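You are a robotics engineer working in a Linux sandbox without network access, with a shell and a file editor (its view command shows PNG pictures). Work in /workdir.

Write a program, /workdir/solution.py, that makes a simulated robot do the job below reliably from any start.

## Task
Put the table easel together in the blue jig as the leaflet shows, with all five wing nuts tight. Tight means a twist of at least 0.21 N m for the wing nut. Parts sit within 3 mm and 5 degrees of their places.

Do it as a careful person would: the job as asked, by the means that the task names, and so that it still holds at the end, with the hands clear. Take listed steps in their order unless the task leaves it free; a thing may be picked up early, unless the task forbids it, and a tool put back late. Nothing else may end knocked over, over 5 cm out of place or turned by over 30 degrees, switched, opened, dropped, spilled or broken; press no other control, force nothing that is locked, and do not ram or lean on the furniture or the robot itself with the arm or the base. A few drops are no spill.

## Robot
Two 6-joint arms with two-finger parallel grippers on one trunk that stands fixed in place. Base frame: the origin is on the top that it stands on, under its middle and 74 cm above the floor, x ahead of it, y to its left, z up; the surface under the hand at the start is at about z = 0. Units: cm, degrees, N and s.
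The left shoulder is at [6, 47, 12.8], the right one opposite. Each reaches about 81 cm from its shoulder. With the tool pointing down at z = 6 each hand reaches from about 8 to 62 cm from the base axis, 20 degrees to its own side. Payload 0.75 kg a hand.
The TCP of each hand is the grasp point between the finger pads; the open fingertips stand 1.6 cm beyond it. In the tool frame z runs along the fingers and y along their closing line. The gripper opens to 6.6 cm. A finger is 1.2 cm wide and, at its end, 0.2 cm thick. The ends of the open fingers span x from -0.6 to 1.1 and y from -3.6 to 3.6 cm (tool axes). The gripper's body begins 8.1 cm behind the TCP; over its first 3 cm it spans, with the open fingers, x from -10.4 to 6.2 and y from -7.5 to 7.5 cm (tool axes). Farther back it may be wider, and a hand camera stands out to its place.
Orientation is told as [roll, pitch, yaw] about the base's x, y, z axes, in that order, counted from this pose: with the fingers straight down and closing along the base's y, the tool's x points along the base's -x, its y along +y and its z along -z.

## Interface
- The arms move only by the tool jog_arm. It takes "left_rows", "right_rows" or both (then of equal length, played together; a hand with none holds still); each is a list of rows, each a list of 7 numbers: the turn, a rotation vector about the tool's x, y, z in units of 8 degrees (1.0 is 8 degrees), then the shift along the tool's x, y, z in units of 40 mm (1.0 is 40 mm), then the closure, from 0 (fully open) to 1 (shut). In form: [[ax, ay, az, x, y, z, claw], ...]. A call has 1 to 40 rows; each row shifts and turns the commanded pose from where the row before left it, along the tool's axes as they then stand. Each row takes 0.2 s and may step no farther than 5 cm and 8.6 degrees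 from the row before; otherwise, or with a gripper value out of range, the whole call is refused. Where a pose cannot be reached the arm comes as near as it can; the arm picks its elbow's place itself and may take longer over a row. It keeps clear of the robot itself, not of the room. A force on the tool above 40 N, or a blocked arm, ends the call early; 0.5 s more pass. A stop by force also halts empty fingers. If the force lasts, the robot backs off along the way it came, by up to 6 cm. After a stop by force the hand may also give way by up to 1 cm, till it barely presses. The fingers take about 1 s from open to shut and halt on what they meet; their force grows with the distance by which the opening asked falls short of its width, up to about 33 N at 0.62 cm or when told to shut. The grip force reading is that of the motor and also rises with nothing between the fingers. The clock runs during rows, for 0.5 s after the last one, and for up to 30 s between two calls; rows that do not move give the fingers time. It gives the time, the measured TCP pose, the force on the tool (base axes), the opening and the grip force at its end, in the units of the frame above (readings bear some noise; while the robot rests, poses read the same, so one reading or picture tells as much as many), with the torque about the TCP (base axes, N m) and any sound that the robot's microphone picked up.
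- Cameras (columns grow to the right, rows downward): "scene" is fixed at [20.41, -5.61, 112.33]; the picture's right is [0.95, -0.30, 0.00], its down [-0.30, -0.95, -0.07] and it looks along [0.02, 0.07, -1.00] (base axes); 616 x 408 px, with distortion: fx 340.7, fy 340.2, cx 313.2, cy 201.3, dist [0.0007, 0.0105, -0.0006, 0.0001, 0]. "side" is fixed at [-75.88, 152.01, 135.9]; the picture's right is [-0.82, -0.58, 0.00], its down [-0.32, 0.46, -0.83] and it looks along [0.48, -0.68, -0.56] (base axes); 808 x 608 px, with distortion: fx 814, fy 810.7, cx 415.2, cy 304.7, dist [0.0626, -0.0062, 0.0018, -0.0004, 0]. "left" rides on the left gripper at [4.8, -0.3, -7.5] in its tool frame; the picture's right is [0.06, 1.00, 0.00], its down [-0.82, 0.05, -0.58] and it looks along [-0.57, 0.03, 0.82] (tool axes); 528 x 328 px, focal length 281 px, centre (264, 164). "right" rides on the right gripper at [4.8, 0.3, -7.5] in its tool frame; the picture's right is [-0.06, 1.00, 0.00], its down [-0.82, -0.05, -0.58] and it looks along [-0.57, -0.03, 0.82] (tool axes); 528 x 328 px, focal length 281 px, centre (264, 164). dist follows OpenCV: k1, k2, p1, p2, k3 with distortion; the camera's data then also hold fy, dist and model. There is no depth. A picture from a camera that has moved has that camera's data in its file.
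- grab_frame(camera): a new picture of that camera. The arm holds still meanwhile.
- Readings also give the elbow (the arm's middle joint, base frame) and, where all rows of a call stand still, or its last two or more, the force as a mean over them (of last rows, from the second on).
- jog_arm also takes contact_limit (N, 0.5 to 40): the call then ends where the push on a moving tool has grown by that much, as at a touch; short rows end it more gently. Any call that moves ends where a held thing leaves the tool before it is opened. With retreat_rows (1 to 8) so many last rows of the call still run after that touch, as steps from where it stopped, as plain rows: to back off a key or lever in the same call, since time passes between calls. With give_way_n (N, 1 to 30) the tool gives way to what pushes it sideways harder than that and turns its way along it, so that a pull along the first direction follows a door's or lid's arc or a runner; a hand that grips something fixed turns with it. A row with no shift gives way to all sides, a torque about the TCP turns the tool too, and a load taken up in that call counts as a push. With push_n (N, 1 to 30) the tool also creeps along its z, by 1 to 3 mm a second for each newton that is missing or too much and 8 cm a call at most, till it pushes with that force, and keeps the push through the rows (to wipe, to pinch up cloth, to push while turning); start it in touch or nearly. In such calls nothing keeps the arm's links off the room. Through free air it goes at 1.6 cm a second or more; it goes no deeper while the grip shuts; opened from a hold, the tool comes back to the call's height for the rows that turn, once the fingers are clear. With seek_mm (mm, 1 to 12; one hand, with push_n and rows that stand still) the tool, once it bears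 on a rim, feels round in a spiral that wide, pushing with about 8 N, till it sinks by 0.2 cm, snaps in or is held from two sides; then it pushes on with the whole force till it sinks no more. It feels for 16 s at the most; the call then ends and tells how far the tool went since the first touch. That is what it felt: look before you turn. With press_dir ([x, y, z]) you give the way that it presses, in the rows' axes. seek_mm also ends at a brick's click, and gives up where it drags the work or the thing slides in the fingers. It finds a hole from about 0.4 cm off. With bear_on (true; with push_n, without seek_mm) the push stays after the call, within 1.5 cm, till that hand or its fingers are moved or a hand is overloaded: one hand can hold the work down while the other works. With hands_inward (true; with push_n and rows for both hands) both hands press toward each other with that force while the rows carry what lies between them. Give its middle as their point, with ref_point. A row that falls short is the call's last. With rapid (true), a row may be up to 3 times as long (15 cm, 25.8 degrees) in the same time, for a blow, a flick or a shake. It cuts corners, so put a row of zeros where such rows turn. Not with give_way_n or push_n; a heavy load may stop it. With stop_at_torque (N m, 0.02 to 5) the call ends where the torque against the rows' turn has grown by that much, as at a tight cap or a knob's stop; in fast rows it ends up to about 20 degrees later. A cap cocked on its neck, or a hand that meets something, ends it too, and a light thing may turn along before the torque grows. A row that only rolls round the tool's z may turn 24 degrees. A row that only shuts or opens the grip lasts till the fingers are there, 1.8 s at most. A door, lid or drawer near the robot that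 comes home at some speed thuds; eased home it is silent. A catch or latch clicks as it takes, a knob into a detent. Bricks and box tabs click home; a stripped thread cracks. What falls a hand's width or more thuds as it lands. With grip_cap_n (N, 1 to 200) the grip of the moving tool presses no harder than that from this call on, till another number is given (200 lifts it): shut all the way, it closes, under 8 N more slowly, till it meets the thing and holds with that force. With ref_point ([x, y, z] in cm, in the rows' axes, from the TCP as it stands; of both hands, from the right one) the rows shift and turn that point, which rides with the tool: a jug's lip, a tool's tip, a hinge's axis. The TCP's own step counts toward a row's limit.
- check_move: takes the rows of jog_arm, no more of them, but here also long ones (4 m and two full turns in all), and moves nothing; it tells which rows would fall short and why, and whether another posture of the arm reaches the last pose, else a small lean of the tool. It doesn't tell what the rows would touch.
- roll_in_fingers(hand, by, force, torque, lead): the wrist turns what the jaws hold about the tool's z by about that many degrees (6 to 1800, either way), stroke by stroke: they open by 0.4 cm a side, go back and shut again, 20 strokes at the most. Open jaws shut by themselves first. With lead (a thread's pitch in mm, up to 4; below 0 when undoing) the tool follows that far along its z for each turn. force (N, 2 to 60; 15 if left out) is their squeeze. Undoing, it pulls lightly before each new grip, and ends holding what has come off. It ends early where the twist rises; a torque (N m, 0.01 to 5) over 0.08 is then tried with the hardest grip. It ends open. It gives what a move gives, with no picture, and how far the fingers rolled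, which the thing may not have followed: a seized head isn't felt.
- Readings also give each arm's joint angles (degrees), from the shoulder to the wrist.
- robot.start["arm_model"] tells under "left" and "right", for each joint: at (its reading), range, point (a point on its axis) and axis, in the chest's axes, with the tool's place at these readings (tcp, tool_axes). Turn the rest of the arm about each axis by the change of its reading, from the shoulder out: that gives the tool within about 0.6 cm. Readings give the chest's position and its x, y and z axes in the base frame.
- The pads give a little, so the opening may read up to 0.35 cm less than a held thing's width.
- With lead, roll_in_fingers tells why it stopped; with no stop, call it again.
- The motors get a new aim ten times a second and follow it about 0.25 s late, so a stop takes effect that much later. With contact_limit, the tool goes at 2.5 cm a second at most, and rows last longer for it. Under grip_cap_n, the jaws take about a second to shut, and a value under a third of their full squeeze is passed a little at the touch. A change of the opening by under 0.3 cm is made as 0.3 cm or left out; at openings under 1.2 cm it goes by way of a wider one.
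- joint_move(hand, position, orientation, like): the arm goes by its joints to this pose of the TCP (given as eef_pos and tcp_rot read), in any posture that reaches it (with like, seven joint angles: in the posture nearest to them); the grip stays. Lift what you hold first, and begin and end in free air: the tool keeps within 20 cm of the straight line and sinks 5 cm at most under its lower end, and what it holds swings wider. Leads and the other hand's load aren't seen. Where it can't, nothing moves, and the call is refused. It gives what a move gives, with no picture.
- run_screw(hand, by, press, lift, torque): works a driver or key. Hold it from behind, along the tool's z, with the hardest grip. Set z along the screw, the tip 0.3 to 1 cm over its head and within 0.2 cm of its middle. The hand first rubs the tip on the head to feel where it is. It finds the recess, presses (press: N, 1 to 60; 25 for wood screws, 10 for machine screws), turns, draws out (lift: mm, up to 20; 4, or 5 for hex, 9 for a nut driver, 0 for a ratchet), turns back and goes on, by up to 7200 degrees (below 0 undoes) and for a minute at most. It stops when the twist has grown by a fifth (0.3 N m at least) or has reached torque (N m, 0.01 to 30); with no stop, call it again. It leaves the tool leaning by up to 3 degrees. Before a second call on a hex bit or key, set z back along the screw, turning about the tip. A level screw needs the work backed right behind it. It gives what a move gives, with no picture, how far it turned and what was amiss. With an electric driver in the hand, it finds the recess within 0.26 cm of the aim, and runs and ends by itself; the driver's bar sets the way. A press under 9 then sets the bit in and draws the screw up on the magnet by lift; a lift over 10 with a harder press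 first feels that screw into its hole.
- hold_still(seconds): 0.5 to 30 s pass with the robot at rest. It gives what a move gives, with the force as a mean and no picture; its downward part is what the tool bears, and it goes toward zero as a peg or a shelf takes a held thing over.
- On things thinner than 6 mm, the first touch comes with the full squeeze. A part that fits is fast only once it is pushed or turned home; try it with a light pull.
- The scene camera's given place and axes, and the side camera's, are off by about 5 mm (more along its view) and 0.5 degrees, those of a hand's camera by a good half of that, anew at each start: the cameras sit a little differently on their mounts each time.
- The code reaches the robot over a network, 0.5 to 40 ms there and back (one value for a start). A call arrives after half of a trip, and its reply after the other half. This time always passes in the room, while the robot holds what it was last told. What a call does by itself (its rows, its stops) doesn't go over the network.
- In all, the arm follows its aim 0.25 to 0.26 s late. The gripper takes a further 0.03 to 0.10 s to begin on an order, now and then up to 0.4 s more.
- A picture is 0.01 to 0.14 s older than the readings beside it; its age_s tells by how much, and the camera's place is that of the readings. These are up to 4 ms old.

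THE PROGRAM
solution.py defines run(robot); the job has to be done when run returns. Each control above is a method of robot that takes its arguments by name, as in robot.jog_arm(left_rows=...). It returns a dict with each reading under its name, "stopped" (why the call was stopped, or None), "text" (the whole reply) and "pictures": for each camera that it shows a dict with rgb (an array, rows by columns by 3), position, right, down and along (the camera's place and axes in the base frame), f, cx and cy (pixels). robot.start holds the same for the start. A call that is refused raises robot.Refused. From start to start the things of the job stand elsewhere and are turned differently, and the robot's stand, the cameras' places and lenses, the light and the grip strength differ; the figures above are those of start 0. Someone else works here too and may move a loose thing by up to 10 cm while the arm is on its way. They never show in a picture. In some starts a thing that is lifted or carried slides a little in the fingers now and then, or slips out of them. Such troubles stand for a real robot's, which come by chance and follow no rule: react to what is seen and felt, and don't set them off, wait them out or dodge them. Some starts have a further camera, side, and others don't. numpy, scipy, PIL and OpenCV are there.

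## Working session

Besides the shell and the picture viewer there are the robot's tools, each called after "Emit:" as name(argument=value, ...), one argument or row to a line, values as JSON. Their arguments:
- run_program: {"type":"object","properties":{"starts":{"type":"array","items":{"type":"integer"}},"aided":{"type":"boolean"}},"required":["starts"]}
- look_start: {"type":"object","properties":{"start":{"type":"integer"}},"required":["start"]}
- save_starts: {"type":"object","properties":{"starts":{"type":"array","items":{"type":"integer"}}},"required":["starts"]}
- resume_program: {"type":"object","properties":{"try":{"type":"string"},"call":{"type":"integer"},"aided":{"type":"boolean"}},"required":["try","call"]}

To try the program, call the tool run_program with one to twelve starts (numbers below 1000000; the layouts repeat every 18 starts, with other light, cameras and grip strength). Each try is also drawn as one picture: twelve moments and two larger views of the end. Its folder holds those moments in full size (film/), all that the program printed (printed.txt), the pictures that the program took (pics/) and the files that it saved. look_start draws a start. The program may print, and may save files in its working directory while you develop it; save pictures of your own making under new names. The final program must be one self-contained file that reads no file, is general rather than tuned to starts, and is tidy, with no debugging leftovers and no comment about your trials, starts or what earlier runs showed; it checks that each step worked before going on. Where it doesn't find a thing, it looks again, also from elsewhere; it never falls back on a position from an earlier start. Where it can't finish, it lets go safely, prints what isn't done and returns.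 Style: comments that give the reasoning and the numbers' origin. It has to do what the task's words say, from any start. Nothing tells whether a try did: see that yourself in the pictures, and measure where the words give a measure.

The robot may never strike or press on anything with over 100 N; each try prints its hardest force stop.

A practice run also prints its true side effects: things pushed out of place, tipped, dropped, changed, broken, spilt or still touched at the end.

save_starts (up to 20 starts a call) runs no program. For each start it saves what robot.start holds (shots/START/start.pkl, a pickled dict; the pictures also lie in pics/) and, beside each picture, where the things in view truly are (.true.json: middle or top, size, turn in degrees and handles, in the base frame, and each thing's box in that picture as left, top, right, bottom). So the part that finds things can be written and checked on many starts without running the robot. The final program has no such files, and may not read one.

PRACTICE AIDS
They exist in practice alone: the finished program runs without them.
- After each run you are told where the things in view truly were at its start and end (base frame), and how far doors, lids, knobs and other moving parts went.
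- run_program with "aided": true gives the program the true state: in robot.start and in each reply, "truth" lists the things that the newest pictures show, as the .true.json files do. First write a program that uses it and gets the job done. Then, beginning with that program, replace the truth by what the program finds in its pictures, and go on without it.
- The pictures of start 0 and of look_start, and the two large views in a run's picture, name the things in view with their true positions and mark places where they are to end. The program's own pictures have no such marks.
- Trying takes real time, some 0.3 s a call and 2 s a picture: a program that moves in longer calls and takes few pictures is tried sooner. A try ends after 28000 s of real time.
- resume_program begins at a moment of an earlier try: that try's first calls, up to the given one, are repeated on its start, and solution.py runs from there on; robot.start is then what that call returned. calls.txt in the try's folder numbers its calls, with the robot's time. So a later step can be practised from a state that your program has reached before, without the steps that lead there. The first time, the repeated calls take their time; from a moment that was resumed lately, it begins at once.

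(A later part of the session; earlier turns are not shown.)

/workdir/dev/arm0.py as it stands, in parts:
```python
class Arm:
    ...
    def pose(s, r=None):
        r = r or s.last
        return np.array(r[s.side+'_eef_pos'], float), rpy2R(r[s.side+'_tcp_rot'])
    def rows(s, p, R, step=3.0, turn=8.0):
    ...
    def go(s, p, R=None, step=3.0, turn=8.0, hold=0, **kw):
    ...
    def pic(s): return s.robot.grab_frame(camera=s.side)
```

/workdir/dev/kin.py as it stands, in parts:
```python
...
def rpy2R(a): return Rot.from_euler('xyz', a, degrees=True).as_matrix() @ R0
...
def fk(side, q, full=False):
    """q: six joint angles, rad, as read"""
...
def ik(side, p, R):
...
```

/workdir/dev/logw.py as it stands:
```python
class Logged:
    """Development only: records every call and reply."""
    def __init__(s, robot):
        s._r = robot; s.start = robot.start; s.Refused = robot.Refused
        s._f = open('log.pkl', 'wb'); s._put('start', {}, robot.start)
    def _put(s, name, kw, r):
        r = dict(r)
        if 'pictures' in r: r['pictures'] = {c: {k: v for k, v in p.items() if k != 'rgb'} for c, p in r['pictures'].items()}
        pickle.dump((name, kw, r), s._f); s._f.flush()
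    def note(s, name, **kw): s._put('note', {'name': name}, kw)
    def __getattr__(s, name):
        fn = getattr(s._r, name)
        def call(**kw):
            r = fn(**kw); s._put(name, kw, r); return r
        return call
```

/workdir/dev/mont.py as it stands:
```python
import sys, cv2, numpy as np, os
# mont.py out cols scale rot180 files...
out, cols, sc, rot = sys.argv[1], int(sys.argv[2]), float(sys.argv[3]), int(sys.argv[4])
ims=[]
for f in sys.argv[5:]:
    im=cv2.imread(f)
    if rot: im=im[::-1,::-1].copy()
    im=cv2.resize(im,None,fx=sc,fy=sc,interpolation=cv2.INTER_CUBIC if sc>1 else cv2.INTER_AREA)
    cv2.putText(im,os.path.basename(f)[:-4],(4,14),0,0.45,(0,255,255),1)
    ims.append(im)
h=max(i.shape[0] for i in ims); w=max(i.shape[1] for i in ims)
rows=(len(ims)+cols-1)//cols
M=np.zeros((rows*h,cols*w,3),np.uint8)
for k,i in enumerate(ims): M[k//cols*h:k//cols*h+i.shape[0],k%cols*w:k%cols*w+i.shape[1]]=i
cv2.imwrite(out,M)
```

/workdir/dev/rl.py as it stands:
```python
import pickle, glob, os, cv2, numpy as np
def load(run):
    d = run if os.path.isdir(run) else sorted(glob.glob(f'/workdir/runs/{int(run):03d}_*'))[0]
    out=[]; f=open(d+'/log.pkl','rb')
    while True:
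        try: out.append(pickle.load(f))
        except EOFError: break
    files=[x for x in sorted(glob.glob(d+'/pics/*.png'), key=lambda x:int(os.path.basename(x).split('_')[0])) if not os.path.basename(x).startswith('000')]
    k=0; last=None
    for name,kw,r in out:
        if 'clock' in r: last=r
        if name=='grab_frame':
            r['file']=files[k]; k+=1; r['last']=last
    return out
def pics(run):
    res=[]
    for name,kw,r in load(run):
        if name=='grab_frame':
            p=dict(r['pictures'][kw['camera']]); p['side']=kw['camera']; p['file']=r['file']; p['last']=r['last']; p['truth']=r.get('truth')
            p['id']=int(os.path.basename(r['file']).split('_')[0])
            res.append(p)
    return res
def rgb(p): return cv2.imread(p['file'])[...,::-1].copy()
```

View /workdir/v/a.png

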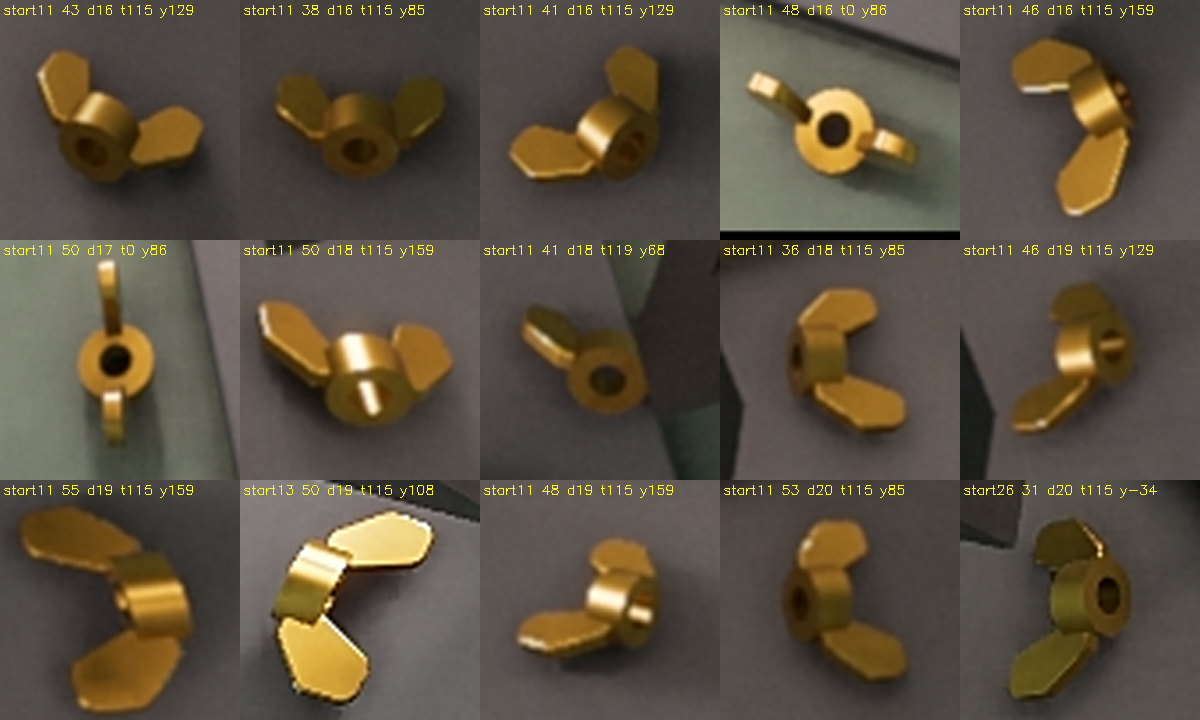

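```bash
cd /workdir
cat dev/kin.py dev/logw.py dev/arm0.py > solution.py; cat >> solution.py <<'E'
def run(robot):
    robot=Logged(robot)
    A={s:Arm(robot,s) for s in ('left','right')}
    for k,(pl,pr) in enumerate((((28,22,15),(28,-22,15)),((40,12,15),(42,-10,14)))):
        A['left'].go(pl,rpy2R([0,0,-20]),hold=3); A['right'].go(pr,rpy2R([0,0,20]),hold=3)
        q={s:ik(s,A[s].cp,A[s].cR) for s in A}
        for sg,n,hold in ((1,10,1),(-1,20,1),(1,14,1),(-1,8,1)):
            for i in range(n):
                kw={}
                for s in A:
                    q[s]=q[s]+sg*np.radians([.1,.1,.1,.25,.25,.25])
                    kw[s+'_rows']=A[s].rows(*fk(s,q[s]))+[[0]*7]*hold
                r=robot.jog_arm(**kw); robot.note('step',k=k,cmd={s:q[s].copy() for s in A},r={x:v for x,v in r.items() if x not in('pictures','truth')})
            for i in range(3):
                r=robot.hold_still(seconds=1.0); robot.note('step',k=k,cmd={s:q[s].copy() for s in A},r={x:v for x,v in r.items() if x not in('pictures','truth')})
    A['left'].go((30,8,16),rpy2R([0,0,0])); A['right'].go((30,-30,20),rpy2R([0,0,0]))
    for c in (0,.3,.5,.7,.85,1):
        r=robot.jog_arm(left_rows=[[0]*6+[c]]*3,right_rows=[[0]*6+[c]]*3); print(c,r['left_opening'],r['right_opening'],r['clock'])
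        A['left'].pic(); A['right'].pic()
    print(r['text'])
E
```

```text
(no output)
```

Emit:
run_program(
  starts=[11],
  aided=true,
)

```text
start 11: the program ran to its end; ended at 157 s after 152 calls; force stops 0; side effects: none; picture: runs/006_start11/film.png
truly, at the start (base frame, cm): picture ledge middle [33.1, -23.4, 3.8], turned 1.0 degrees; head rail middle [36.3, -27.0, 3.0], turned 1.0 degrees; easel leg middle [31.9, 37.0, 1.7], turned -90.0 degrees; easel leg middle [31.9, 31.4, 1.7], turned -90.0 degrees; easel mast middle [32.1, 25.8, 1.7], turned -90.0 degrees; hinged prop middle [42.0, 20.2, 1.5], turned -90.0 degrees; thick washer middle [42.3, -37.2, 2.1], turned -89.0 degrees; wing nut middle [17.5, -35.7, 0.9], turned 86.0 degrees; wing nut middle [26.5, -37.6, 1.6], turned 159.0 degrees; wing nut middle [33.2, -37.1, 1.6], turned 129.0 degrees; wing nut middle [36.3, -41.9, 1.6], turned 68.0 degrees; wing nut middle [40.2, -31.5, 1.6], turned 85.0 degrees; easel jig middle [30.5, -1.6, 2.4], turned -90.0 degrees; prop leg middle [29.8, 20.2, 1.6], turned to 0.0 degrees (shut 0.0, open 30.0); easel leaflet middle [60.5, -6.1, 13.3], turned -91.0 degrees; rail board middle [33.2, -31.4, 1.0], turned -89.0 degrees
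truly, at the end (base frame, cm): picture ledge middle [33.1, -23.4, 3.8], turned 1.0 degrees; head rail middle [36.3, -27.0, 3.0], turned 1.0 degrees; easel leg middle [31.9, 37.0, 1.7], turned -90.0 degrees; easel leg middle [31.9, 31.4, 1.7], turned -90.0 degrees; easel mast middle [32.1, 25.8, 1.7], turned -90.0 degrees; hinged prop middle [42.0, 20.2, 1.5], turned -90.0 degrees; thick washer middle [42.3, -37.2, 2.1], turned -89.0 degrees; wing nut middle [17.5, -35.7, 0.9], turned 86.0 degrees; wing nut middle [26.5, -37.6, 1.6], turned 159.0 degrees; wing nut middle [33.2, -37.1, 1.6], turned 129.0 degrees; wing nut middle [36.3, -41.9, 1.6], turned 68.0 degrees; wing nut middle [40.2, -31.5, 1.6], turned 85.0 degrees; easel jig middle [30.5, -1.6, 2.4], turned -90.0 degrees; prop leg middle [29.8, 20.2, 1.6], turned to 0.0 degrees (shut 0.0, open 30.0); rail board middle [33.2, -31.4, 1.0], turned -89.0 degrees; leg board middle [32.0, 28.6, 0.6], turned -90.0 degrees
truly, parts that move: prop leg turns from 0 (shut) to 30 (open) degrees: 0 at the start, 0 to 0 on the way, 0 at the end
l cmd [28. 22. 15.] [  0.   0. -20.] err [-0.12 -0.31  0.01] [-0.1  0.1  0.1] F [6.6, -8.0, 2.2]  2.6
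r cmd [ 28. -22.  15.] [ 0.  0. 20.] err [0.33 0.11 0.43] [ 0.5 -0.6 -0.3] F [0.4, 0.5, 3.9]  5.1
l cmd [40. 12. 15.] [  0.   0. -20.] err [-0.35  0.24  0.28] [-0.5 -0.   0.1] F [-10.3, 8.7, -4.1]  75.0
r cmd [ 42. -10.  14.] [ 0.  0. 20.] err [-0.25  0.2   0.  ] [-0.4 -0.3  0.1] F [-11.0, -11.3, -4.4]  77.3
l cmd [30.  8. 16.] [0. 0. 0.] err [ 0.07 -0.33 -0.77] [ 0.6 -0.  -0.3] F [6.3, -11.0, -0.5]  146.2
r cmd [ 30. -30.  20.] [0. 0. 0.] err [ 0.16  0.13 -0.23] [-0.1  0.1  0.1] F [7.1, 4.3, 2.4]  148.6
0 6.6 6.6 149.7
0.3 4.6 4.6 151.3
0.5 3.3 3.3 152.8
0.7 2.0 2.0 154.2
0.85 1.0 1.0 155.6
1 0.0 0.0 157.1
clock: 157.1
left_eef_pos: [30.02, 7.77, 15.33]
left_tcp_rot: [0.6, 0.0, 0.1]
left_force: [6.6, -10.8, 0.5]
left_mean force: [6.48, -10.59, 1.17]
left_ft_torque: [-0.01, 0.09, 0.01]
left_opening: 0.0
left_grip_force: 22.1
left_joint angles: [58.6, 21.1, 0.0, 75.3, -0.2, 84.1, 58.7]
left_elbow: [14.52, 32.99, 38.6]
right_eef_pos: [30.0, -30.17, 19.7]
right_tcp_rot: [-0.2, 0.2, 0.1]
right_force: [4.0, 2.8, 0.4]
right_mean force: [4.73, 3.0, 0.45]
right_ft_torque: [0.14, -0.08, 0.04]
right_opening: 0.0
right_grip_force: 22.7
right_joint angles: [35.1, -11.9, 0.0, 109.0, 0.0, 83.2, 35.0]
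right_elbow: [5.7, -47.21, 43.41]
left joints allow a turn about the tool's z of: [230.0, -110.0]
right joints allow a turn about the tool's z of: [140.0, -210.0]
chest position: [-0.0, 0.0, 12.8]
chest axes: [[1.0, 0.0, 0.0], [0.0, 1.0, 0.0], [0.0, 0.0, 1.0]]
```

```bash
cd /workdir; export OMP_NUM_THREADS=1; cat > dev/plot.py <<'E'
import numpy as np, cv2
COL=[(200,0,0),(0,0,220),(0,150,0),(0,0,0),(200,0,200),(0,160,200)]
def panel(series,title='',w=300,h=200):
    im=np.full((h,w,3),255,np.uint8)
    X=np.concatenate([s[0] for s in series]); Y=np.concatenate([s[1] for s in series])
    x0,x1,y0,y1=X.min(),X.max()+1e-9,Y.min(),Y.max()+1e-9
    for k,(x,y) in enumerate(series):
        P=np.c_[10+(np.array(x)-x0)/(x1-x0)*(w-20),h-10-(np.array(y)-y0)/(y1-y0)*(h-30)].astype(np.int32)
        cv2.polylines(im,[P],False,COL[k%6],1,cv2.LINE_AA)
        for p in P: cv2.circle(im,tuple(p),1,COL[k%6],-1)
    cv2.putText(im,f'{title} y[{y0:.2f},{y1:.2f}]',(3,12),0,.4,(0,0,0)); cv2.rectangle(im,(0,0),(w-1,h-1),(180,180,180))
    return im
E
python - <<'E'
import sys; sys.path.insert(0,'dev')
from plot import *; import rl, kin
L=[r for n,kw,r in rl.load(6) if n=='note']
rows=[]
for k in (0,1):
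  for s in ('left','right'):
    D=[r for r in L if r['k']==k]
    C=np.degrees([r['cmd'][s] for r in D]); M=np.degrees([kin.ik(s,r['r'][s+'_eef_pos'],kin.rpy2R(r['r'][s+'_tcp_rot'])) for r in D])
    t=np.arange(len(D))
    rows.append(np.hstack([panel([(t,C[:,j]-C[0,j]),(t,M[:,j]-C[0,j])],f'{k} {s} j{j}',280,190) for j in range(6)]))
cv2.imwrite('v/a.png',np.vstack(rows))
E
```

```text
(no output)
```

View /workdir/v/a.png

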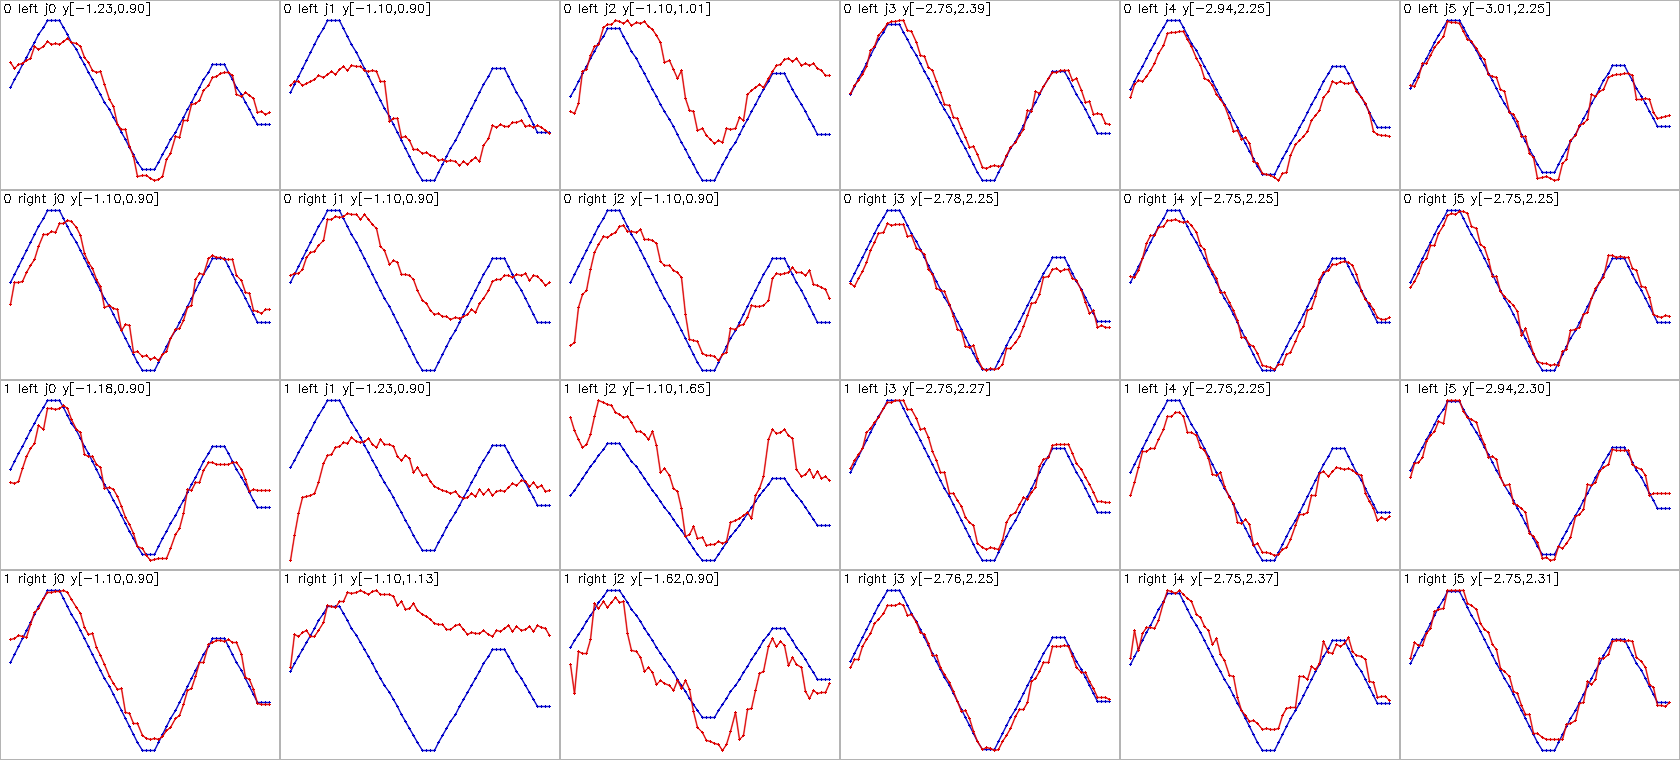

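```bash
cd /workdir; export OMP_NUM_THREADS=1; python - <<'E'
import sys; sys.path.insert(0,'dev')
from plot import *; import rl, kin
np.set_printoptions(precision=2,suppress=True,linewidth=200)
L=[r for n,kw,r in rl.load(6) if n=='note']
for k,s in ((1,'right'),):
    D=[r for r in L if r['k']==k]
    for r in D:
        p,R=kin.fk(s,r['cmd'][s]); m=np.array(r['r'][s+'_eef_pos']); q=kin.ik(s,m,kin.rpy2R(r['r'][s+'_tcp_rot']))
        _,_,pts,ax=kin.fk(s,q,True); F=np.array(r['r'][s+'_force']); M=np.array(r['r'][s+'_ft_torque'])
        tau=np.array([(np.cross((m-pts[j])/100,F)+M)@ax[j] for j in range(6)])
        print(r['r']['clock'],m,'e',m-p,'dq',np.degrees(q-r['cmd'][s]),'tau',tau[:3],r['r'][s+'_joint angles'][1],r['r'][s+'_joint angles'][3])
E
```

```text
78.2 [41.67 -9.8  13.96] e [-0.12  0.16  0.1 ] dq [ 0.28  0.05 -0.27 -0.16  0.18  0.13] tau [0.01 1.09 3.57] 33.9 56.9
79.2 [41.51 -9.84 13.79] e [-0.07  0.09  0.07] dq [ 0.19  0.4  -0.83 -0.18  0.82  0.39] tau [0.47 1.71 3.96] 34.4 56.5
80.1 [41.48 -9.83 13.46] e [ 0.12  0.06 -0.12] dq [ 0.13  0.29 -0.27 -0.44 -0.07  0.07] tau [-0.3  -1.54 -2.23] 34.4 57.0
81.1 [41.26 -9.87 13.43] e [ 0.11 -0.01 -0.01] dq [ 0.02  0.24 -0.4  -0.28  0.23 -0.2 ] tau [-0.09  0.2   1.38] 34.4 57.1
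82.0 [41.16 -9.87 13.42] e [ 0.22 -0.04  0.11] dq [-0.1   0.16 -0.5  -0.3   0.19 -0.06] tau [-0.08 -1.   -0.51] 34.4 57.1
83.0 [40.95 -9.78 13.38] e [0.22 0.01 0.21] dq [-0.03 -0.02 -0.37 -0.36 -0.08 -0.14] tau [ 0.07 -1.07 -0.81] 34.4 57.2
83.9 [40.65 -9.76 13.1 ] e [0.14 0.   0.06] dq [ 0.01 -0.12  0.08 -0.31 -0.36  0.14] tau [ 0.31 -0.8  -0.26] 34.4 57.7
84.8 [40.54 -9.74 13.07] e [ 0.24 -0.01  0.16] dq [-0.04 -0.14 -0.1  -0.42 -0.36 -0.06] tau [ 0.4  -1.75 -1.87] 34.4 57.8
85.8 [40.24 -9.79 12.93] e [ 0.15 -0.09  0.15] dq [-0.01 -0.13 -0.09 -0.47 -0.03 -0.28] tau [0.1  0.57 2.36] 34.6 57.9
86.7 [40.06 -9.77 12.77] e [ 0.19 -0.1   0.12] dq [-0.04  0.01 -0.27 -0.49  0.12  0.04] tau [-0.21 -0.97 -0.34] 34.8 57.9
88.3 [40.05 -9.77 12.75] e [ 0.18 -0.1   0.1 ] dq [-0.03 -0.   -0.2  -0.49  0.07  0.04] tau [-0.07 -1.29 -0.44] 34.8 57.9
89.8 [40.04 -9.77 12.72] e [ 0.17 -0.1   0.07] dq [-0.02 -0.01 -0.12 -0.49  0.    0.05] tau [-0.39 -0.83 -0.29] 34.8 57.9
91.3 [40.03 -9.76 12.69] e [ 0.16 -0.09  0.04] dq [-0.02  0.07 -0.2  -0.44  0.09  0.05] tau [-0.09 -0.42 -0.01] 34.8 57.9
92.3 [40.05 -9.74 12.68] e [-0.04 -0.04 -0.1 ] dq [ 0.1   0.16 -0.08 -0.23  0.23  0.31] tau [-0.02 -0.04  1.73] 34.8 57.9
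93.2 [40.31 -9.66 12.81] e [ 0.01  0.07 -0.1 ] dq [ 0.17  0.39 -0.49 -0.3   0.34  0.14] tau [-0.25 -0.2   0.46] 35.0 57.4
94.2 [40.44 -9.61 12.95] e [-0.07  0.15 -0.09] dq [ 0.19  0.48 -0.65 -0.02  0.51  0.32] tau [0.55 1.49 4.05] 35.0 57.1
95.1 [40.68 -9.62 12.94] e [-0.05  0.17 -0.23] dq [ 0.18  0.59 -0.57 -0.01  0.33  0.46] tau [ 0.19 -1.02 -1.19] 35.0 57.1
96.1 [40.86 -9.69 12.95] e [-0.08  0.14 -0.36] dq [ 0.21  0.73 -0.56 -0.1   0.48  0.24] tau [ 0.28 -0.44 -0.89] 35.0 57.1
97.0 [41.11 -9.68 13.08] e [-0.04  0.18 -0.36] dq [ 0.14  0.8  -0.68  0.1   0.44  0.32] tau [ 0.19 -0.24 -0.31] 35.0 56.8
98.0 [41.25 -9.79 13.08] e [-0.11  0.1  -0.5 ] dq [ 0.14  0.87 -0.52  0.07  0.58  0.48] tau [0.2  0.82 1.31] 35.0 56.8
98.9 [41.47 -9.74 13.07] e [-0.11  0.19 -0.65] dq [ 0.25  1.02 -0.5  -0.05  0.38  0.34] tau [ 0.2  -0.52 -1.75] 35.0 56.8
99.8 [41.58 -9.84 13.16] e [-0.21  0.12 -0.7 ] dq [ 0.19  1.12 -0.58  0.19  0.8   0.43] tau [-0.2   1.92  2.35] 35.0 56.6
100.8 [41.85 -9.89 13.17] e [-0.15  0.11 -0.83] dq [ 0.18  1.17 -0.42  0.07  0.55  0.07] tau [-0.23  0.9  -0.58] 35.0 56.6
101.7 [42.03 -9.95 13.19] e [-0.18  0.09 -0.95] dq [ 0.17  1.27 -0.37  0.1   0.62  0.22] tau [ 0.36  0.77 -0.53] 35.0 56.6
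102.7 [42.33 -9.98 13.21] e [-0.09  0.1  -1.08] dq [ 0.11  1.37 -0.31  0.09  0.37  0.32] tau [-0.07  0.14 -1.64] 34.9 56.6
103.6 [ 42.47 -10.08  13.27] e [-0.16  0.04 -1.16] dq [ 0.13  1.44 -0.28  0.07  0.61  0.09] tau [-0.27  2.5   1.84] 34.9 56.5
104.6 [ 42.71 -10.07  13.3 ] e [-0.13  0.09 -1.28] dq [ 0.16  1.42 -0.02  0.02  0.19  0.29] tau [-0.07  0.34 -2.36] 34.9 56.5
105.5 [ 42.93 -10.01  13.33] e [-0.12  0.19 -1.4 ] dq [ 0.27  1.57 -0.05 -0.07  0.02  0.17] tau [ 0.07  0.64 -2.57] 34.9 56.5
106.5 [ 43.11 -10.18  13.36] e [-0.15  0.06 -1.52] dq [0.07 1.56 0.18 0.23 0.11 0.12] tau [-0.41  1.93 -0.43] 34.8 56.5
107.4 [ 43.27 -10.17  13.43] e [-0.2   0.11 -1.61] dq [0.15 1.67 0.13 0.23 0.17 0.37] tau [0.34 1.79 0.05] 34.8 56.5
108.3 [ 43.54 -10.27  13.55] e [-0.14  0.06 -1.64] dq [ 0.13  1.85 -0.11  0.06  0.43  0.01] tau [-0.12  2.04  0.6 ] 34.8 56.3
109.3 [ 43.69 -10.26  13.77] e [-0.2   0.11 -1.57] dq [ 0.23  1.85 -0.25  0.01  0.6   0.27] tau [-0.18  2.36  0.8 ] 34.7 55.9
110.2 [ 43.91 -10.35  13.88] e [-0.18  0.07 -1.62] dq [ 0.19  1.89 -0.24  0.01  0.67  0.39] tau [0.1  1.92 0.66] 34.7 55.7
111.8 [ 43.95 -10.34  13.97] e [-0.14  0.08 -1.53] dq [ 0.14  1.86 -0.36  0.07  0.68  0.34] tau [0.1  2.2  0.68] 34.7 55.7
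113.3 [ 43.98 -10.35  14.03] e [-0.11  0.07 -1.47] dq [ 0.13  1.81 -0.39  0.03  0.66  0.33] tau [0.47 1.68 0.33] 34.6 55.6
114.8 [ 43.99 -10.34  14.09] e [-0.1   0.08 -1.41] dq [ 0.14  1.76 -0.42 -0.01  0.65  0.35] tau [0.21 2.03 0.68] 34.6 55.6
115.8 [ 43.99 -10.35  14.11] e [ 0.1   0.02 -1.23] dq [ 0.04  1.64 -0.52 -0.26  0.42  0.09] tau [-0.17  2.58  1.52] 34.6 55.6
116.7 [ 43.83 -10.35  14.15] e [ 0.15 -0.02 -1.04] dq [-0.04  1.55 -0.72 -0.26  0.59 -0.16] tau [-0.09  1.43  0.92] 34.5 55.6
117.7 [ 43.65 -10.33  14.16] e [ 0.18 -0.05 -0.88] dq [-0.06  1.37 -0.72 -0.31  0.57  0.06] tau [-0.08  1.93  2.19] 34.5 55.5
118.6 [ 43.52 -10.31  14.04] e [ 0.26 -0.07 -0.84] dq [-0.12  1.29 -0.62 -0.35  0.35 -0.16] tau [ 0.35 -0.89 -3.76] 34.5 55.8
119.6 [ 43.27 -10.22  13.83] e [ 0.22 -0.02 -0.9 ] dq [-0.1   1.24 -0.43 -0.22  0.12 -0.31] tau [ 0.01  0.29 -1.22] 34.5 56.2
120.6 [ 43.05 -10.27  14.04] e [ 0.21 -0.11 -0.54] dq [-0.16  1.14 -0.95 -0.23  0.85 -0.04] tau [0.21 1.64 2.59] 34.5 55.8
121.5 [ 42.95 -10.2   14.06] e [ 0.32 -0.08 -0.37] dq [-0.13  0.99 -0.99 -0.48  0.6  -0.26] tau [ 0.18 -0.99 -2.11] 34.4 55.9
122.5 [ 42.71 -10.12  13.91] e [ 0.29 -0.04 -0.38] dq [-0.06  0.81 -0.68 -0.52  0.25  0.16] tau [ 0.12 -1.17 -2.31] 34.4 56.1
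123.4 [ 42.42 -10.05  13.88] e [ 0.21 -0.01 -0.26] dq [-0.13  0.73 -0.76 -0.11  0.43 -0.18] tau [-0.23  0.4   0.38] 34.4 56.2
124.4 [42.25 -9.98 13.74] e [ 0.25  0.02 -0.26] dq [-0.08  0.62 -0.58 -0.27  0.08 -0.27] tau [-0.02 -0.34 -0.29] 34.4 56.5
125.3 [41.97 -9.93 13.6 ] e [ 0.18  0.03 -0.26] dq [-0.    0.53 -0.41 -0.3   0.02  0.15] tau [-0.35 -1.68 -2.63] 34.4 56.8
126.2 [ 41.73 -10.05  13.56] e [ 0.15 -0.12 -0.16] dq [-0.11  0.46 -0.49 -0.29  0.47 -0.11] tau [-0.23  1.91  4.39] 34.4 56.8
127.2 [41.57 -9.93 13.4 ] e [ 0.21 -0.04 -0.18] dq [ 0.01  0.31 -0.19 -0.53 -0.12 -0.24] tau [-0.4  -1.51 -2.17] 34.4 57.2
128.1 [41.4  -9.82 13.35] e [ 0.25  0.04 -0.09] dq [-0.06  0.19 -0.16 -0.28 -0.4  -0.07] tau [-0.05 -0.51 -0.45] 34.4 57.2
129.7 [41.35 -9.84 13.35] e [ 0.2   0.02 -0.09] dq [-0.04  0.26 -0.28 -0.28 -0.13 -0.05] tau [-0.42 -0.53 -0.19] 34.4 57.2
131.2 [41.34 -9.84 13.33] e [ 0.19  0.02 -0.11] dq [-0.03  0.25 -0.22 -0.28 -0.18 -0.04] tau [-0.16 -0.44 -0.16] 34.5 57.2
132.7 [41.33 -9.85 13.32] e [ 0.18  0.01 -0.12] dq [-0.04  0.29 -0.27 -0.23 -0.08 -0.06] tau [-0.1  -0.16 -0.01] 34.5 57.3
133.7 [41.36 -9.81 13.45] e [-0.    0.08 -0.13] dq [ 0.08  0.43 -0.49 -0.03  0.36  0.22] tau [-0.07 -0.23  0.12] 34.5 56.9
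134.6 [41.54 -9.83 13.45] e [-0.04  0.1  -0.27] dq [ 0.14  0.45 -0.27 -0.09  0.16  0.43] tau [-0.02 -0.77 -1.85] 34.5 56.9
135.6 [41.68 -9.84 13.44] e [-0.11  0.12 -0.42] dq [ 0.25  0.63 -0.28 -0.17  0.27  0.19] tau [0.32 0.71 0.55] 34.5 56.9
136.5 [41.84 -9.96 13.52] e [-0.16  0.04 -0.48] dq [ 0.2   0.66 -0.22 -0.1   0.5   0.29] tau [0.11 2.2  3.33] 34.5 56.8
137.5 [ 42.14 -10.02  13.7 ] e [-0.07  0.02 -0.44] dq [ 0.01  0.78 -0.5   0.15  0.66  0.36] tau [-0.01  0.81  1.25] 34.5 56.4
138.4 [42.42 -9.9  13.72] e [-0.    0.18 -0.57] dq [ 0.08  0.92 -0.5   0.15  0.21  0.09] tau [-0.04 -0.59 -2.59] 34.5 56.4
139.3 [ 42.54 -10.05  13.72] e [-0.09  0.07 -0.71] dq [ 0.06  0.95 -0.29  0.17  0.4   0.22] tau [-0.    0.69  0.17] 34.5 56.4
140.3 [ 42.85 -10.11  13.67] e [ 0.01  0.05 -0.91] dq [-0.02  1.13 -0.22  0.13  0.19 -0.1 ] tau [ 0.28 -1.19 -3.67] 34.5 56.5
141.8 [ 42.85 -10.12  13.68] e [ 0.01  0.04 -0.9 ] dq [-0.03  1.11 -0.21  0.13  0.2  -0.1 ] tau [ 0.42 -0.84 -3.23] 34.4 56.6
143.4 [ 42.85 -10.13  13.7 ] e [ 0.01  0.03 -0.88] dq [-0.04  1.09 -0.21  0.13  0.22 -0.11] tau [ 0.26 -0.2  -2.78] 34.4 56.6
144.9 [ 42.85 -10.14  13.72] e [ 0.01  0.02 -0.86] dq [-0.03  0.99 -0.08  0.08  0.1   0.  ] tau [ 0.34 -0.89 -2.81] 34.4 56.6
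```

```bash
cd /workdir; cat dev/kin.py dev/logw.py dev/arm0.py > solution.py; cat >> solution.py <<'E'
def run(robot):
    robot=Logged(robot); s='right'
    a=Arm(robot,s)
    def call(rows,tag,**kw):
        r=robot.jog_arm(right_rows=rows,**kw); a.last=r
        robot.note('step',k=tag,cp=a.cp.copy(),cR=a.cR.copy(),r={x:v for x,v in r.items() if x not in('pictures','truth')}); return r
    P=np.array([40,-8,14.]); R=rpy2R([0,0,20])
    a.go(P,R,hold=3)
    for i in range(8): call([[0]*7],'zero')
    for i in range(8): call(a.rows(a.cp+[0,0,0.002*(-1)**i],R),'tiny')
    for i in range(8): call(a.rows(a.cp+[0,0,0.002*(-1)**i],R)+[[0]*7]*5,'tiny+5')
    for i in range(8):
        call(a.rows(P+[0,0,2],R),'up'); call(a.rows(P,R,step=.4)+[[0]*7]*2,'down')
    for i in range(6):
        call(a.rows(P+[0,0,2],R),'up'); call(a.rows(P,R,step=.4)+[[0]*7]*2,'downcl',contact_limit=20)
    call(a.rows(P+[0,0,-1],R),'dn')
    for i in range(14): call(a.rows(a.cp+[0,0,.2],R),'stair+')
    for i in range(14): call(a.rows(a.cp-[0,0,.2],R),'stair-')
    for i in range(12):
        mp,mR=a.pose(); call(a.rows(a.cp+0.7*(P-mp),Rot.from_rotvec(0.7*Rot.from_matrix(R@mR.T).as_rotvec()).as_matrix()@a.cR)+[[0]*7],'servo')
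E
```

```text
(no output)
```

Emit:
run_program(
  starts=[11],
)

```text
start 11: the program ran to its end; ended at 100 s after 94 calls; force stops 0; side effects: none; picture: runs/007_start11/film.png
truly, at the start (base frame, cm): picture ledge middle [33.1, -23.4, 3.8], turned 1.0 degrees; head rail middle [36.3, -27.0, 3.0], turned 1.0 degrees; easel leg middle [31.9, 37.0, 1.7], turned -90.0 degrees; easel leg middle [31.9, 31.4, 1.7], turned -90.0 degrees; easel mast middle [32.1, 25.8, 1.7], turned -90.0 degrees; hinged prop middle [42.0, 20.2, 1.5], turned -90.0 degrees; thick washer middle [42.3, -37.2, 2.1], turned -89.0 degrees; wing nut middle [17.5, -35.7, 0.9], turned 86.0 degrees; wing nut middle [26.5, -37.6, 1.6], turned 159.0 degrees; wing nut middle [33.2, -37.1, 1.6], turned 129.0 degrees; wing nut middle [36.3, -41.9, 1.6], turned 68.0 degrees; wing nut middle [40.2, -31.5, 1.6], turned 85.0 degrees; easel jig middle [30.5, -1.6, 2.4], turned -90.0 degrees; prop leg middle [29.8, 20.2, 1.6], turned to 0.0 degrees (shut 0.0, open 30.0); easel leaflet middle [60.5, -6.1, 13.3], turned -91.0 degrees; rail board middle [33.2, -31.4, 1.0], turned -89.0 degrees
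truly, at the end (base frame, cm): picture ledge middle [33.1, -23.4, 3.8], turned 1.0 degrees; head rail middle [36.3, -27.0, 3.0], turned 1.0 degrees; easel leg middle [31.9, 37.0, 1.7], turned -90.0 degrees; easel leg middle [31.9, 31.4, 1.7], turned -90.0 degrees; easel mast middle [32.1, 25.8, 1.7], turned -90.0 degrees; hinged prop middle [42.0, 20.2, 1.5], turned -90.0 degrees; thick washer middle [42.3, -37.2, 2.1], turned -89.0 degrees; wing nut middle [17.5, -35.7, 0.9], turned 86.0 degrees; wing nut middle [26.5, -37.6, 1.6], turned 159.0 degrees; wing nut middle [33.2, -37.1, 1.6], turned 129.0 degrees; wing nut middle [36.3, -41.9, 1.6], turned 68.0 degrees; wing nut middle [40.2, -31.5, 1.6], turned 85.0 degrees; easel jig middle [30.5, -1.6, 2.4], turned -90.0 degrees; easel leaflet middle [60.5, -6.1, 13.3], turned -91.0 degrees; prop leg middle [29.8, 20.2, 1.6], turned to 0.0 degrees (shut 0.0, open 30.0); rail board middle [33.2, -31.4, 1.0], turned -89.0 degrees
truly, parts that move: prop leg turns from 0 (shut) to 30 (open) degrees: 0 at the start, 0 to 0 on the way, 0 at the end
r cmd [40. -8. 14.] [ 0.  0. 20.] err [-0.11 -0.3   0.13] [-0.3  0.1 -0.1] F [-10.1, -9.5, -2.3]  3.2
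```

```bash
cd /workdir; export OMP_NUM_THREADS=1; python - <<'E'
import sys; sys.path.insert(0,'dev')
import rl, kin, numpy as np
from kin import Rot
np.set_printoptions(precision=2,suppress=True,linewidth=200)
s='right'; R=kin.rpy2R([0,0,20])
for r in [r for n,kw,r in rl.load(7) if n=='note']:
    if r['k']=='up': continue
    m=np.array(r['r'][s+'_eef_pos']); e=np.degrees(Rot.from_matrix(kin.rpy2R(r['r'][s+'_tcp_rot'])@R.T).as_rotvec())
    print(r['k'],f"{r['cp'][2]-14:.1f}",np.round((m-[40,-8,14])*10,1),np.round(e,1),np.round(r['r'][s+'_force']).astype(int))
E
```

```text
zero 0.0 [-1.  -2.9  1.3] [-0.3  0.1 -0.1] [-10 -11  -3]
zero 0.0 [-0.9 -2.9  1.4] [-0.3  0.1 -0.1] [ -8 -10  -3]
zero 0.0 [-0.9 -2.8  1.4] [-0.3  0.1 -0.1] [-8 -9 -2]
zero 0.0 [-0.8 -2.7  1.4] [-0.3  0.1 -0.1] [-7 -9 -2]
zero 0.0 [-0.8 -2.7  1.4] [-0.2  0.  -0.1] [-8 -9 -2]
zero 0.0 [-0.7 -2.6  1.4] [-0.2  0.  -0.1] [-8 -9 -2]
zero 0.0 [-0.7 -2.5  1.4] [-0.2  0.   0. ] [-6 -8 -2]
zero 0.0 [-0.6 -2.5  1.4] [-0.2  0.   0. ] [-7 -8 -2]
tiny 0.0 [-0.5 -2.4  1.4] [-0.2  0.   0. ] [-7 -7 -2]
tiny 0.0 [-0.5 -2.3  1.4] [-0.2  0.   0.1] [-6 -7 -2]
tiny 0.0 [-0.4 -2.3  1.4] [-0.2  0.   0.1] [-6 -7 -1]
tiny 0.0 [-0.4 -2.3  1.3] [-0.2  0.   0.1] [-5 -6 -1]
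tiny 0.0 [-0.3 -2.3  1.3] [-0.2  0.   0.1] [-5 -6 -1]
tiny 0.0 [-0.3 -2.2  1.3] [-0.2  0.   0.1] [-5 -7 -1]
tiny 0.0 [-0.3 -2.2  1.3] [-0.2  0.   0.1] [-5 -6  0]
tiny 0.0 [-0.2 -2.2  1.2] [-0.2  0.   0.1] [-4 -5  0]
tiny+5 0.0 [-0.1 -2.2  1.2] [-0.2  0.   0.1] [-4 -4  0]
tiny+5 0.0 [-0.1 -2.1  1.1] [-0.2  0.   0.1] [-5 -4 -1]
tiny+5 0.0 [ 0.  -2.1  1. ] [-0.2  0.   0.1] [-4 -4 -1]
tiny+5 0.0 [ 0. -2.  1.] [-0.2  0.   0.1] [-3 -4  0]
tiny+5 0.0 [-0.2 -2.1  0.8] [-0.2  0.   0.1] [-3 -4 -1]
tiny+5 0.0 [-0.2 -2.1  0.7] [-0.2  0.   0.1] [-3 -4  0]
tiny+5 0.0 [-0.2 -2.   0.6] [-0.2  0.   0.1] [-3 -4  0]
tiny+5 0.0 [-0.1 -2.   0.5] [-0.2  0.   0.1] [-2 -3  0]
down 0.0 [ 3.2 -1.9  4.1] [ 0.1 -0.5 -0.1] [2 2 4]
down 0.0 [ 1.  -0.2 -2.7] [-0.4  0.1  0. ] [5 5 4]
down 0.0 [ 1.6 -0.9 -4.2] [-0.6  0.1  0. ] [7 6 3]
down 0.0 [ 2.9 -0.3  0.7] [-0.2 -0.2 -0.1] [4 4 4]
down 0.0 [ 1.3  0.6 -0.8] [-0.3 -0.1 -0. ] [5 5 4]
down 0.0 [ 1.5 -0.1 -2.9] [-0.4 -0.   0. ] [6 6 3]
down 0.0 [3.1 0.6 0.8] [-0.1 -0.3 -0.1] [2 4 4]
down 0.0 [ 1.6 -1.2 -5. ] [-0.6  0.1  0. ] [8 8 3]
downcl 0.0 [ 1.9  0.2 -0.4] [-0.3 -0.1 -0. ] [3 3 3]
downcl 0.0 [ 2.3 -0.5 -1.6] [-0.4 -0.   0. ] [4 5 4]
downcl 0.0 [ 2.6  0.2 -0.3] [-0.2 -0.2 -0. ] [4 3 4]
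downcl 0.0 [ 2.4 -0.1 -1.2] [-0.3 -0.1 -0.1] [5 5 3]
downcl 0.0 [ 1.4 -1.1 -4.6] [-0.6  0.1 -0.1] [6 8 3]
downcl 0.0 [ 2.6  0.2 -1.1] [-0.3 -0.1 -0. ] [4 5 4]
dn -1.0 [ 3.2  1.  -6.4] [ 0.  -0.4 -0. ] [2 2 5]
stair+ -0.8 [ 2.9  0.7 -7.3] [ 0.  -0.3 -0. ] [-3 -4  0]
stair+ -0.6 [ 2.1  0.  -7.3] [-0.3 -0.1 -0. ] [-7 -8 -2]
stair+ -0.4 [ 1.5 -0.2 -6.6] [-0.4  0.1  0. ] [ -8 -10  -4]
stair+ -0.2 [ 1.2 -0.6 -6.2] [-0.6  0.1  0. ] [-8 -8 -4]
stair+ -0.0 [ 1.4 -0.5 -3.6] [-0.5  0.1  0. ] [-8 -9 -6]
stair+ 0.2 [ 1.3 -0.6 -2.8] [-0.6  0.2  0. ] [-8 -8 -4]
stair+ 0.4 [ 1.2 -0.7 -2.6] [-0.6  0.2  0. ] [-5 -6 -3]
stair+ 0.6 [ 1.  -0.9  1. ] [-0.6  0.3  0. ] [-7 -7 -4]
stair+ 0.8 [ 0.9 -1.   1.2] [-0.7  0.3  0. ] [-2 -1 -2]
stair+ 1.0 [ 0.6 -1.3  2.7] [-0.8  0.4  0. ] [-6 -7 -4]
stair+ 1.2 [ 1.1 -1.   7.6] [-0.6  0.2 -0.1] [-8 -9 -4]
stair+ 1.4 [ 1.1 -1.1  7.7] [-0.6  0.3 -0.1] [-6 -7 -5]
stair+ 1.6 [ 1.4 -1.6  9.2] [-0.8  0.4 -0.2] [-8 -8 -5]
stair+ 1.8 [ 1.4 -1.9 10.4] [-0.8  0.4 -0.3] [-6 -7 -6]
stair- 1.6 [ 1.4 -1.9 10.5] [-0.8  0.4 -0.3] [-3 -3 -2]
stair- 1.4 [ 2.2 -1.  10.8] [-0.4  0.1 -0.2] [5 5 3]
stair- 1.2 [ 1.9 -0.4  9. ] [-0.4  0.1 -0.1] [6 6 3]
stair- 1.0 [1.7 0.  7.8] [-0.4  0.1 -0.1] [5 7 4]
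stair- 0.8 [2.3 0.3 6.4] [-0.3 -0.1 -0.1] [4 5 3]
stair- 0.6 [2.2 0.4 4.9] [-0.3 -0.1 -0. ] [5 5 3]
stair- 0.4 [ 1.8 -0.2  1.8] [-0.4  0.1  0. ] [6 8 3]
stair- 0.2 [ 1.6 -0.2 -0.7] [-0.4  0.1  0. ] [6 7 2]
stair- -0.0 [ 1.9  0.3 -1.7] [-0.3 -0.   0. ] [5 6 4]
stair- -0.2 [ 2.1  0.6 -2.3] [-0.3 -0.1 -0. ] [3 4 3]
stair- -0.4 [ 1.7 -0.2 -6.4] [-0.4  0.1  0. ] [5 6 3]
stair- -0.6 [ 1.8  0.1 -6.9] [-0.3 -0.   0. ] [6 6 3]
stair- -0.8 [ 1.4 -0.4 -9.9] [-0.4  0.1  0. ] [5 7 3]
stair- -1.0 [  1.5  -0.2 -11.4] [-0.4  0.1  0. ] [5 5 3]
servo -0.2 [ 0.6 -0.9 -7.6] [-0.5  0.3  0. ] [-4 -5 -4]
servo 0.3 [ 1.1  1.  -4. ] [-0.2  0.   0.1] [10 10  2]
servo 0.6 [ 0.9  0.9 -4.2] [-0.3  0.1  0.1] [11 12  1]
servo 0.9 [-0.2  0.1 -2.9] [-0.4  0.3  0.1] [10 10 -1]
servo 1.1 [-0.7 -0.3 -1.9] [-0.4  0.3 -0.4] [ 6  6 -3]
servo 1.2 [-0.9  0.6  0.4] [ 0.2  0.2 -0.1] [12 14  1]
servo 1.2 [-0.8  0.5  0.6] [ 0.2  0.2 -0.1] [ 6  9 -1]
servo 1.2 [ 0.3 -0.3 -0.1] [-0.  -0.2  0.1] [13 14  2]
servo 1.2 [ 0.2 -0.2 -0.1] [ 0.2 -0.2  0.1] [ 9 11  1]
servo 1.2 [-0.4 -1.6  1.3] [-0.1  0.1 -0.1] [-3 -2 -5]
servo 1.1 [ 0.2 -1.1  2.9] [ 0.2 -0.2 -0.1] [-4 -6 -5]
servo 0.9 [ 0.3 -1.   3.1] [ 0.2 -0.2 -0.1] [-3 -4 -4]
```

```bash
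cd /workdir; export OMP_NUM_THREADS=1
python - <<'E'
import sys; sys.path.insert(0,'dev')
from fit import *; import rl
P=[p for p in rl.pics(6) if p['side']=='left']
ims=[]
for p in (P[0],P[3],P[5],):
    im=rl.rgb(p); im=(255*(im/255.)**0.55).astype(np.uint8)
    ims.append(cv2.resize(im[...,::-1],None,fx=1.15,fy=1.15,interpolation=cv2.INTER_CUBIC))
cv2.imwrite('v/a.png',np.hstack(ims))
E
```

```text
(no output)
```

View /workdir/v/a.png

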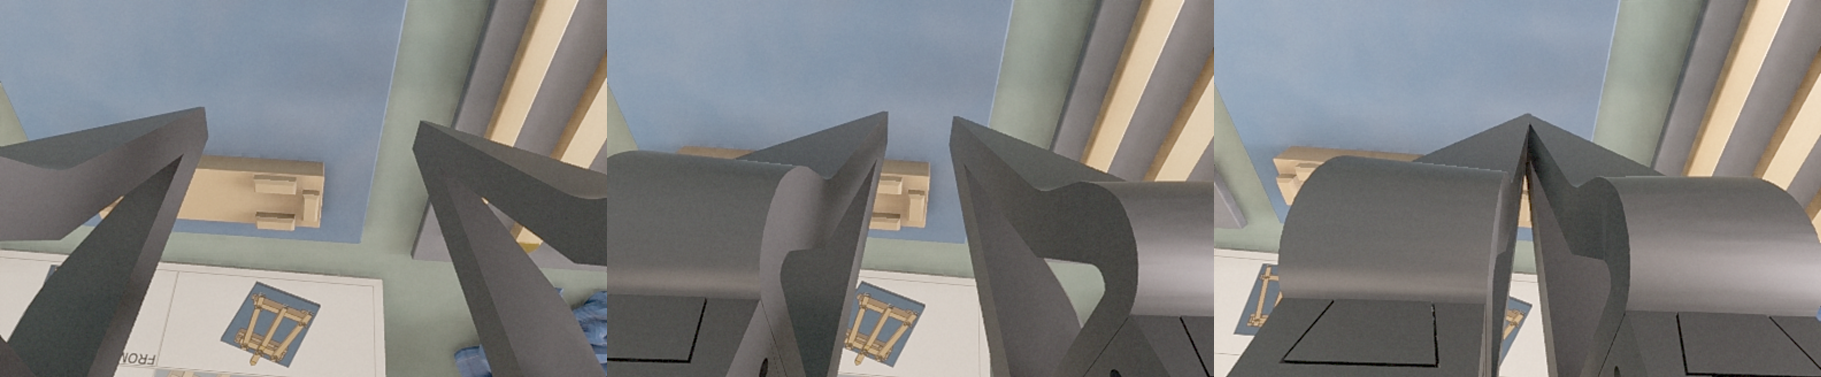

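```bash
cd /workdir; ls shots/*/pics/000_side.png | wc -l; python dev/mont.py v/a.png 2 1.0 0 shots/0/pics/000_side.png shots/11/pics/000_side.png
```

```text
18
```

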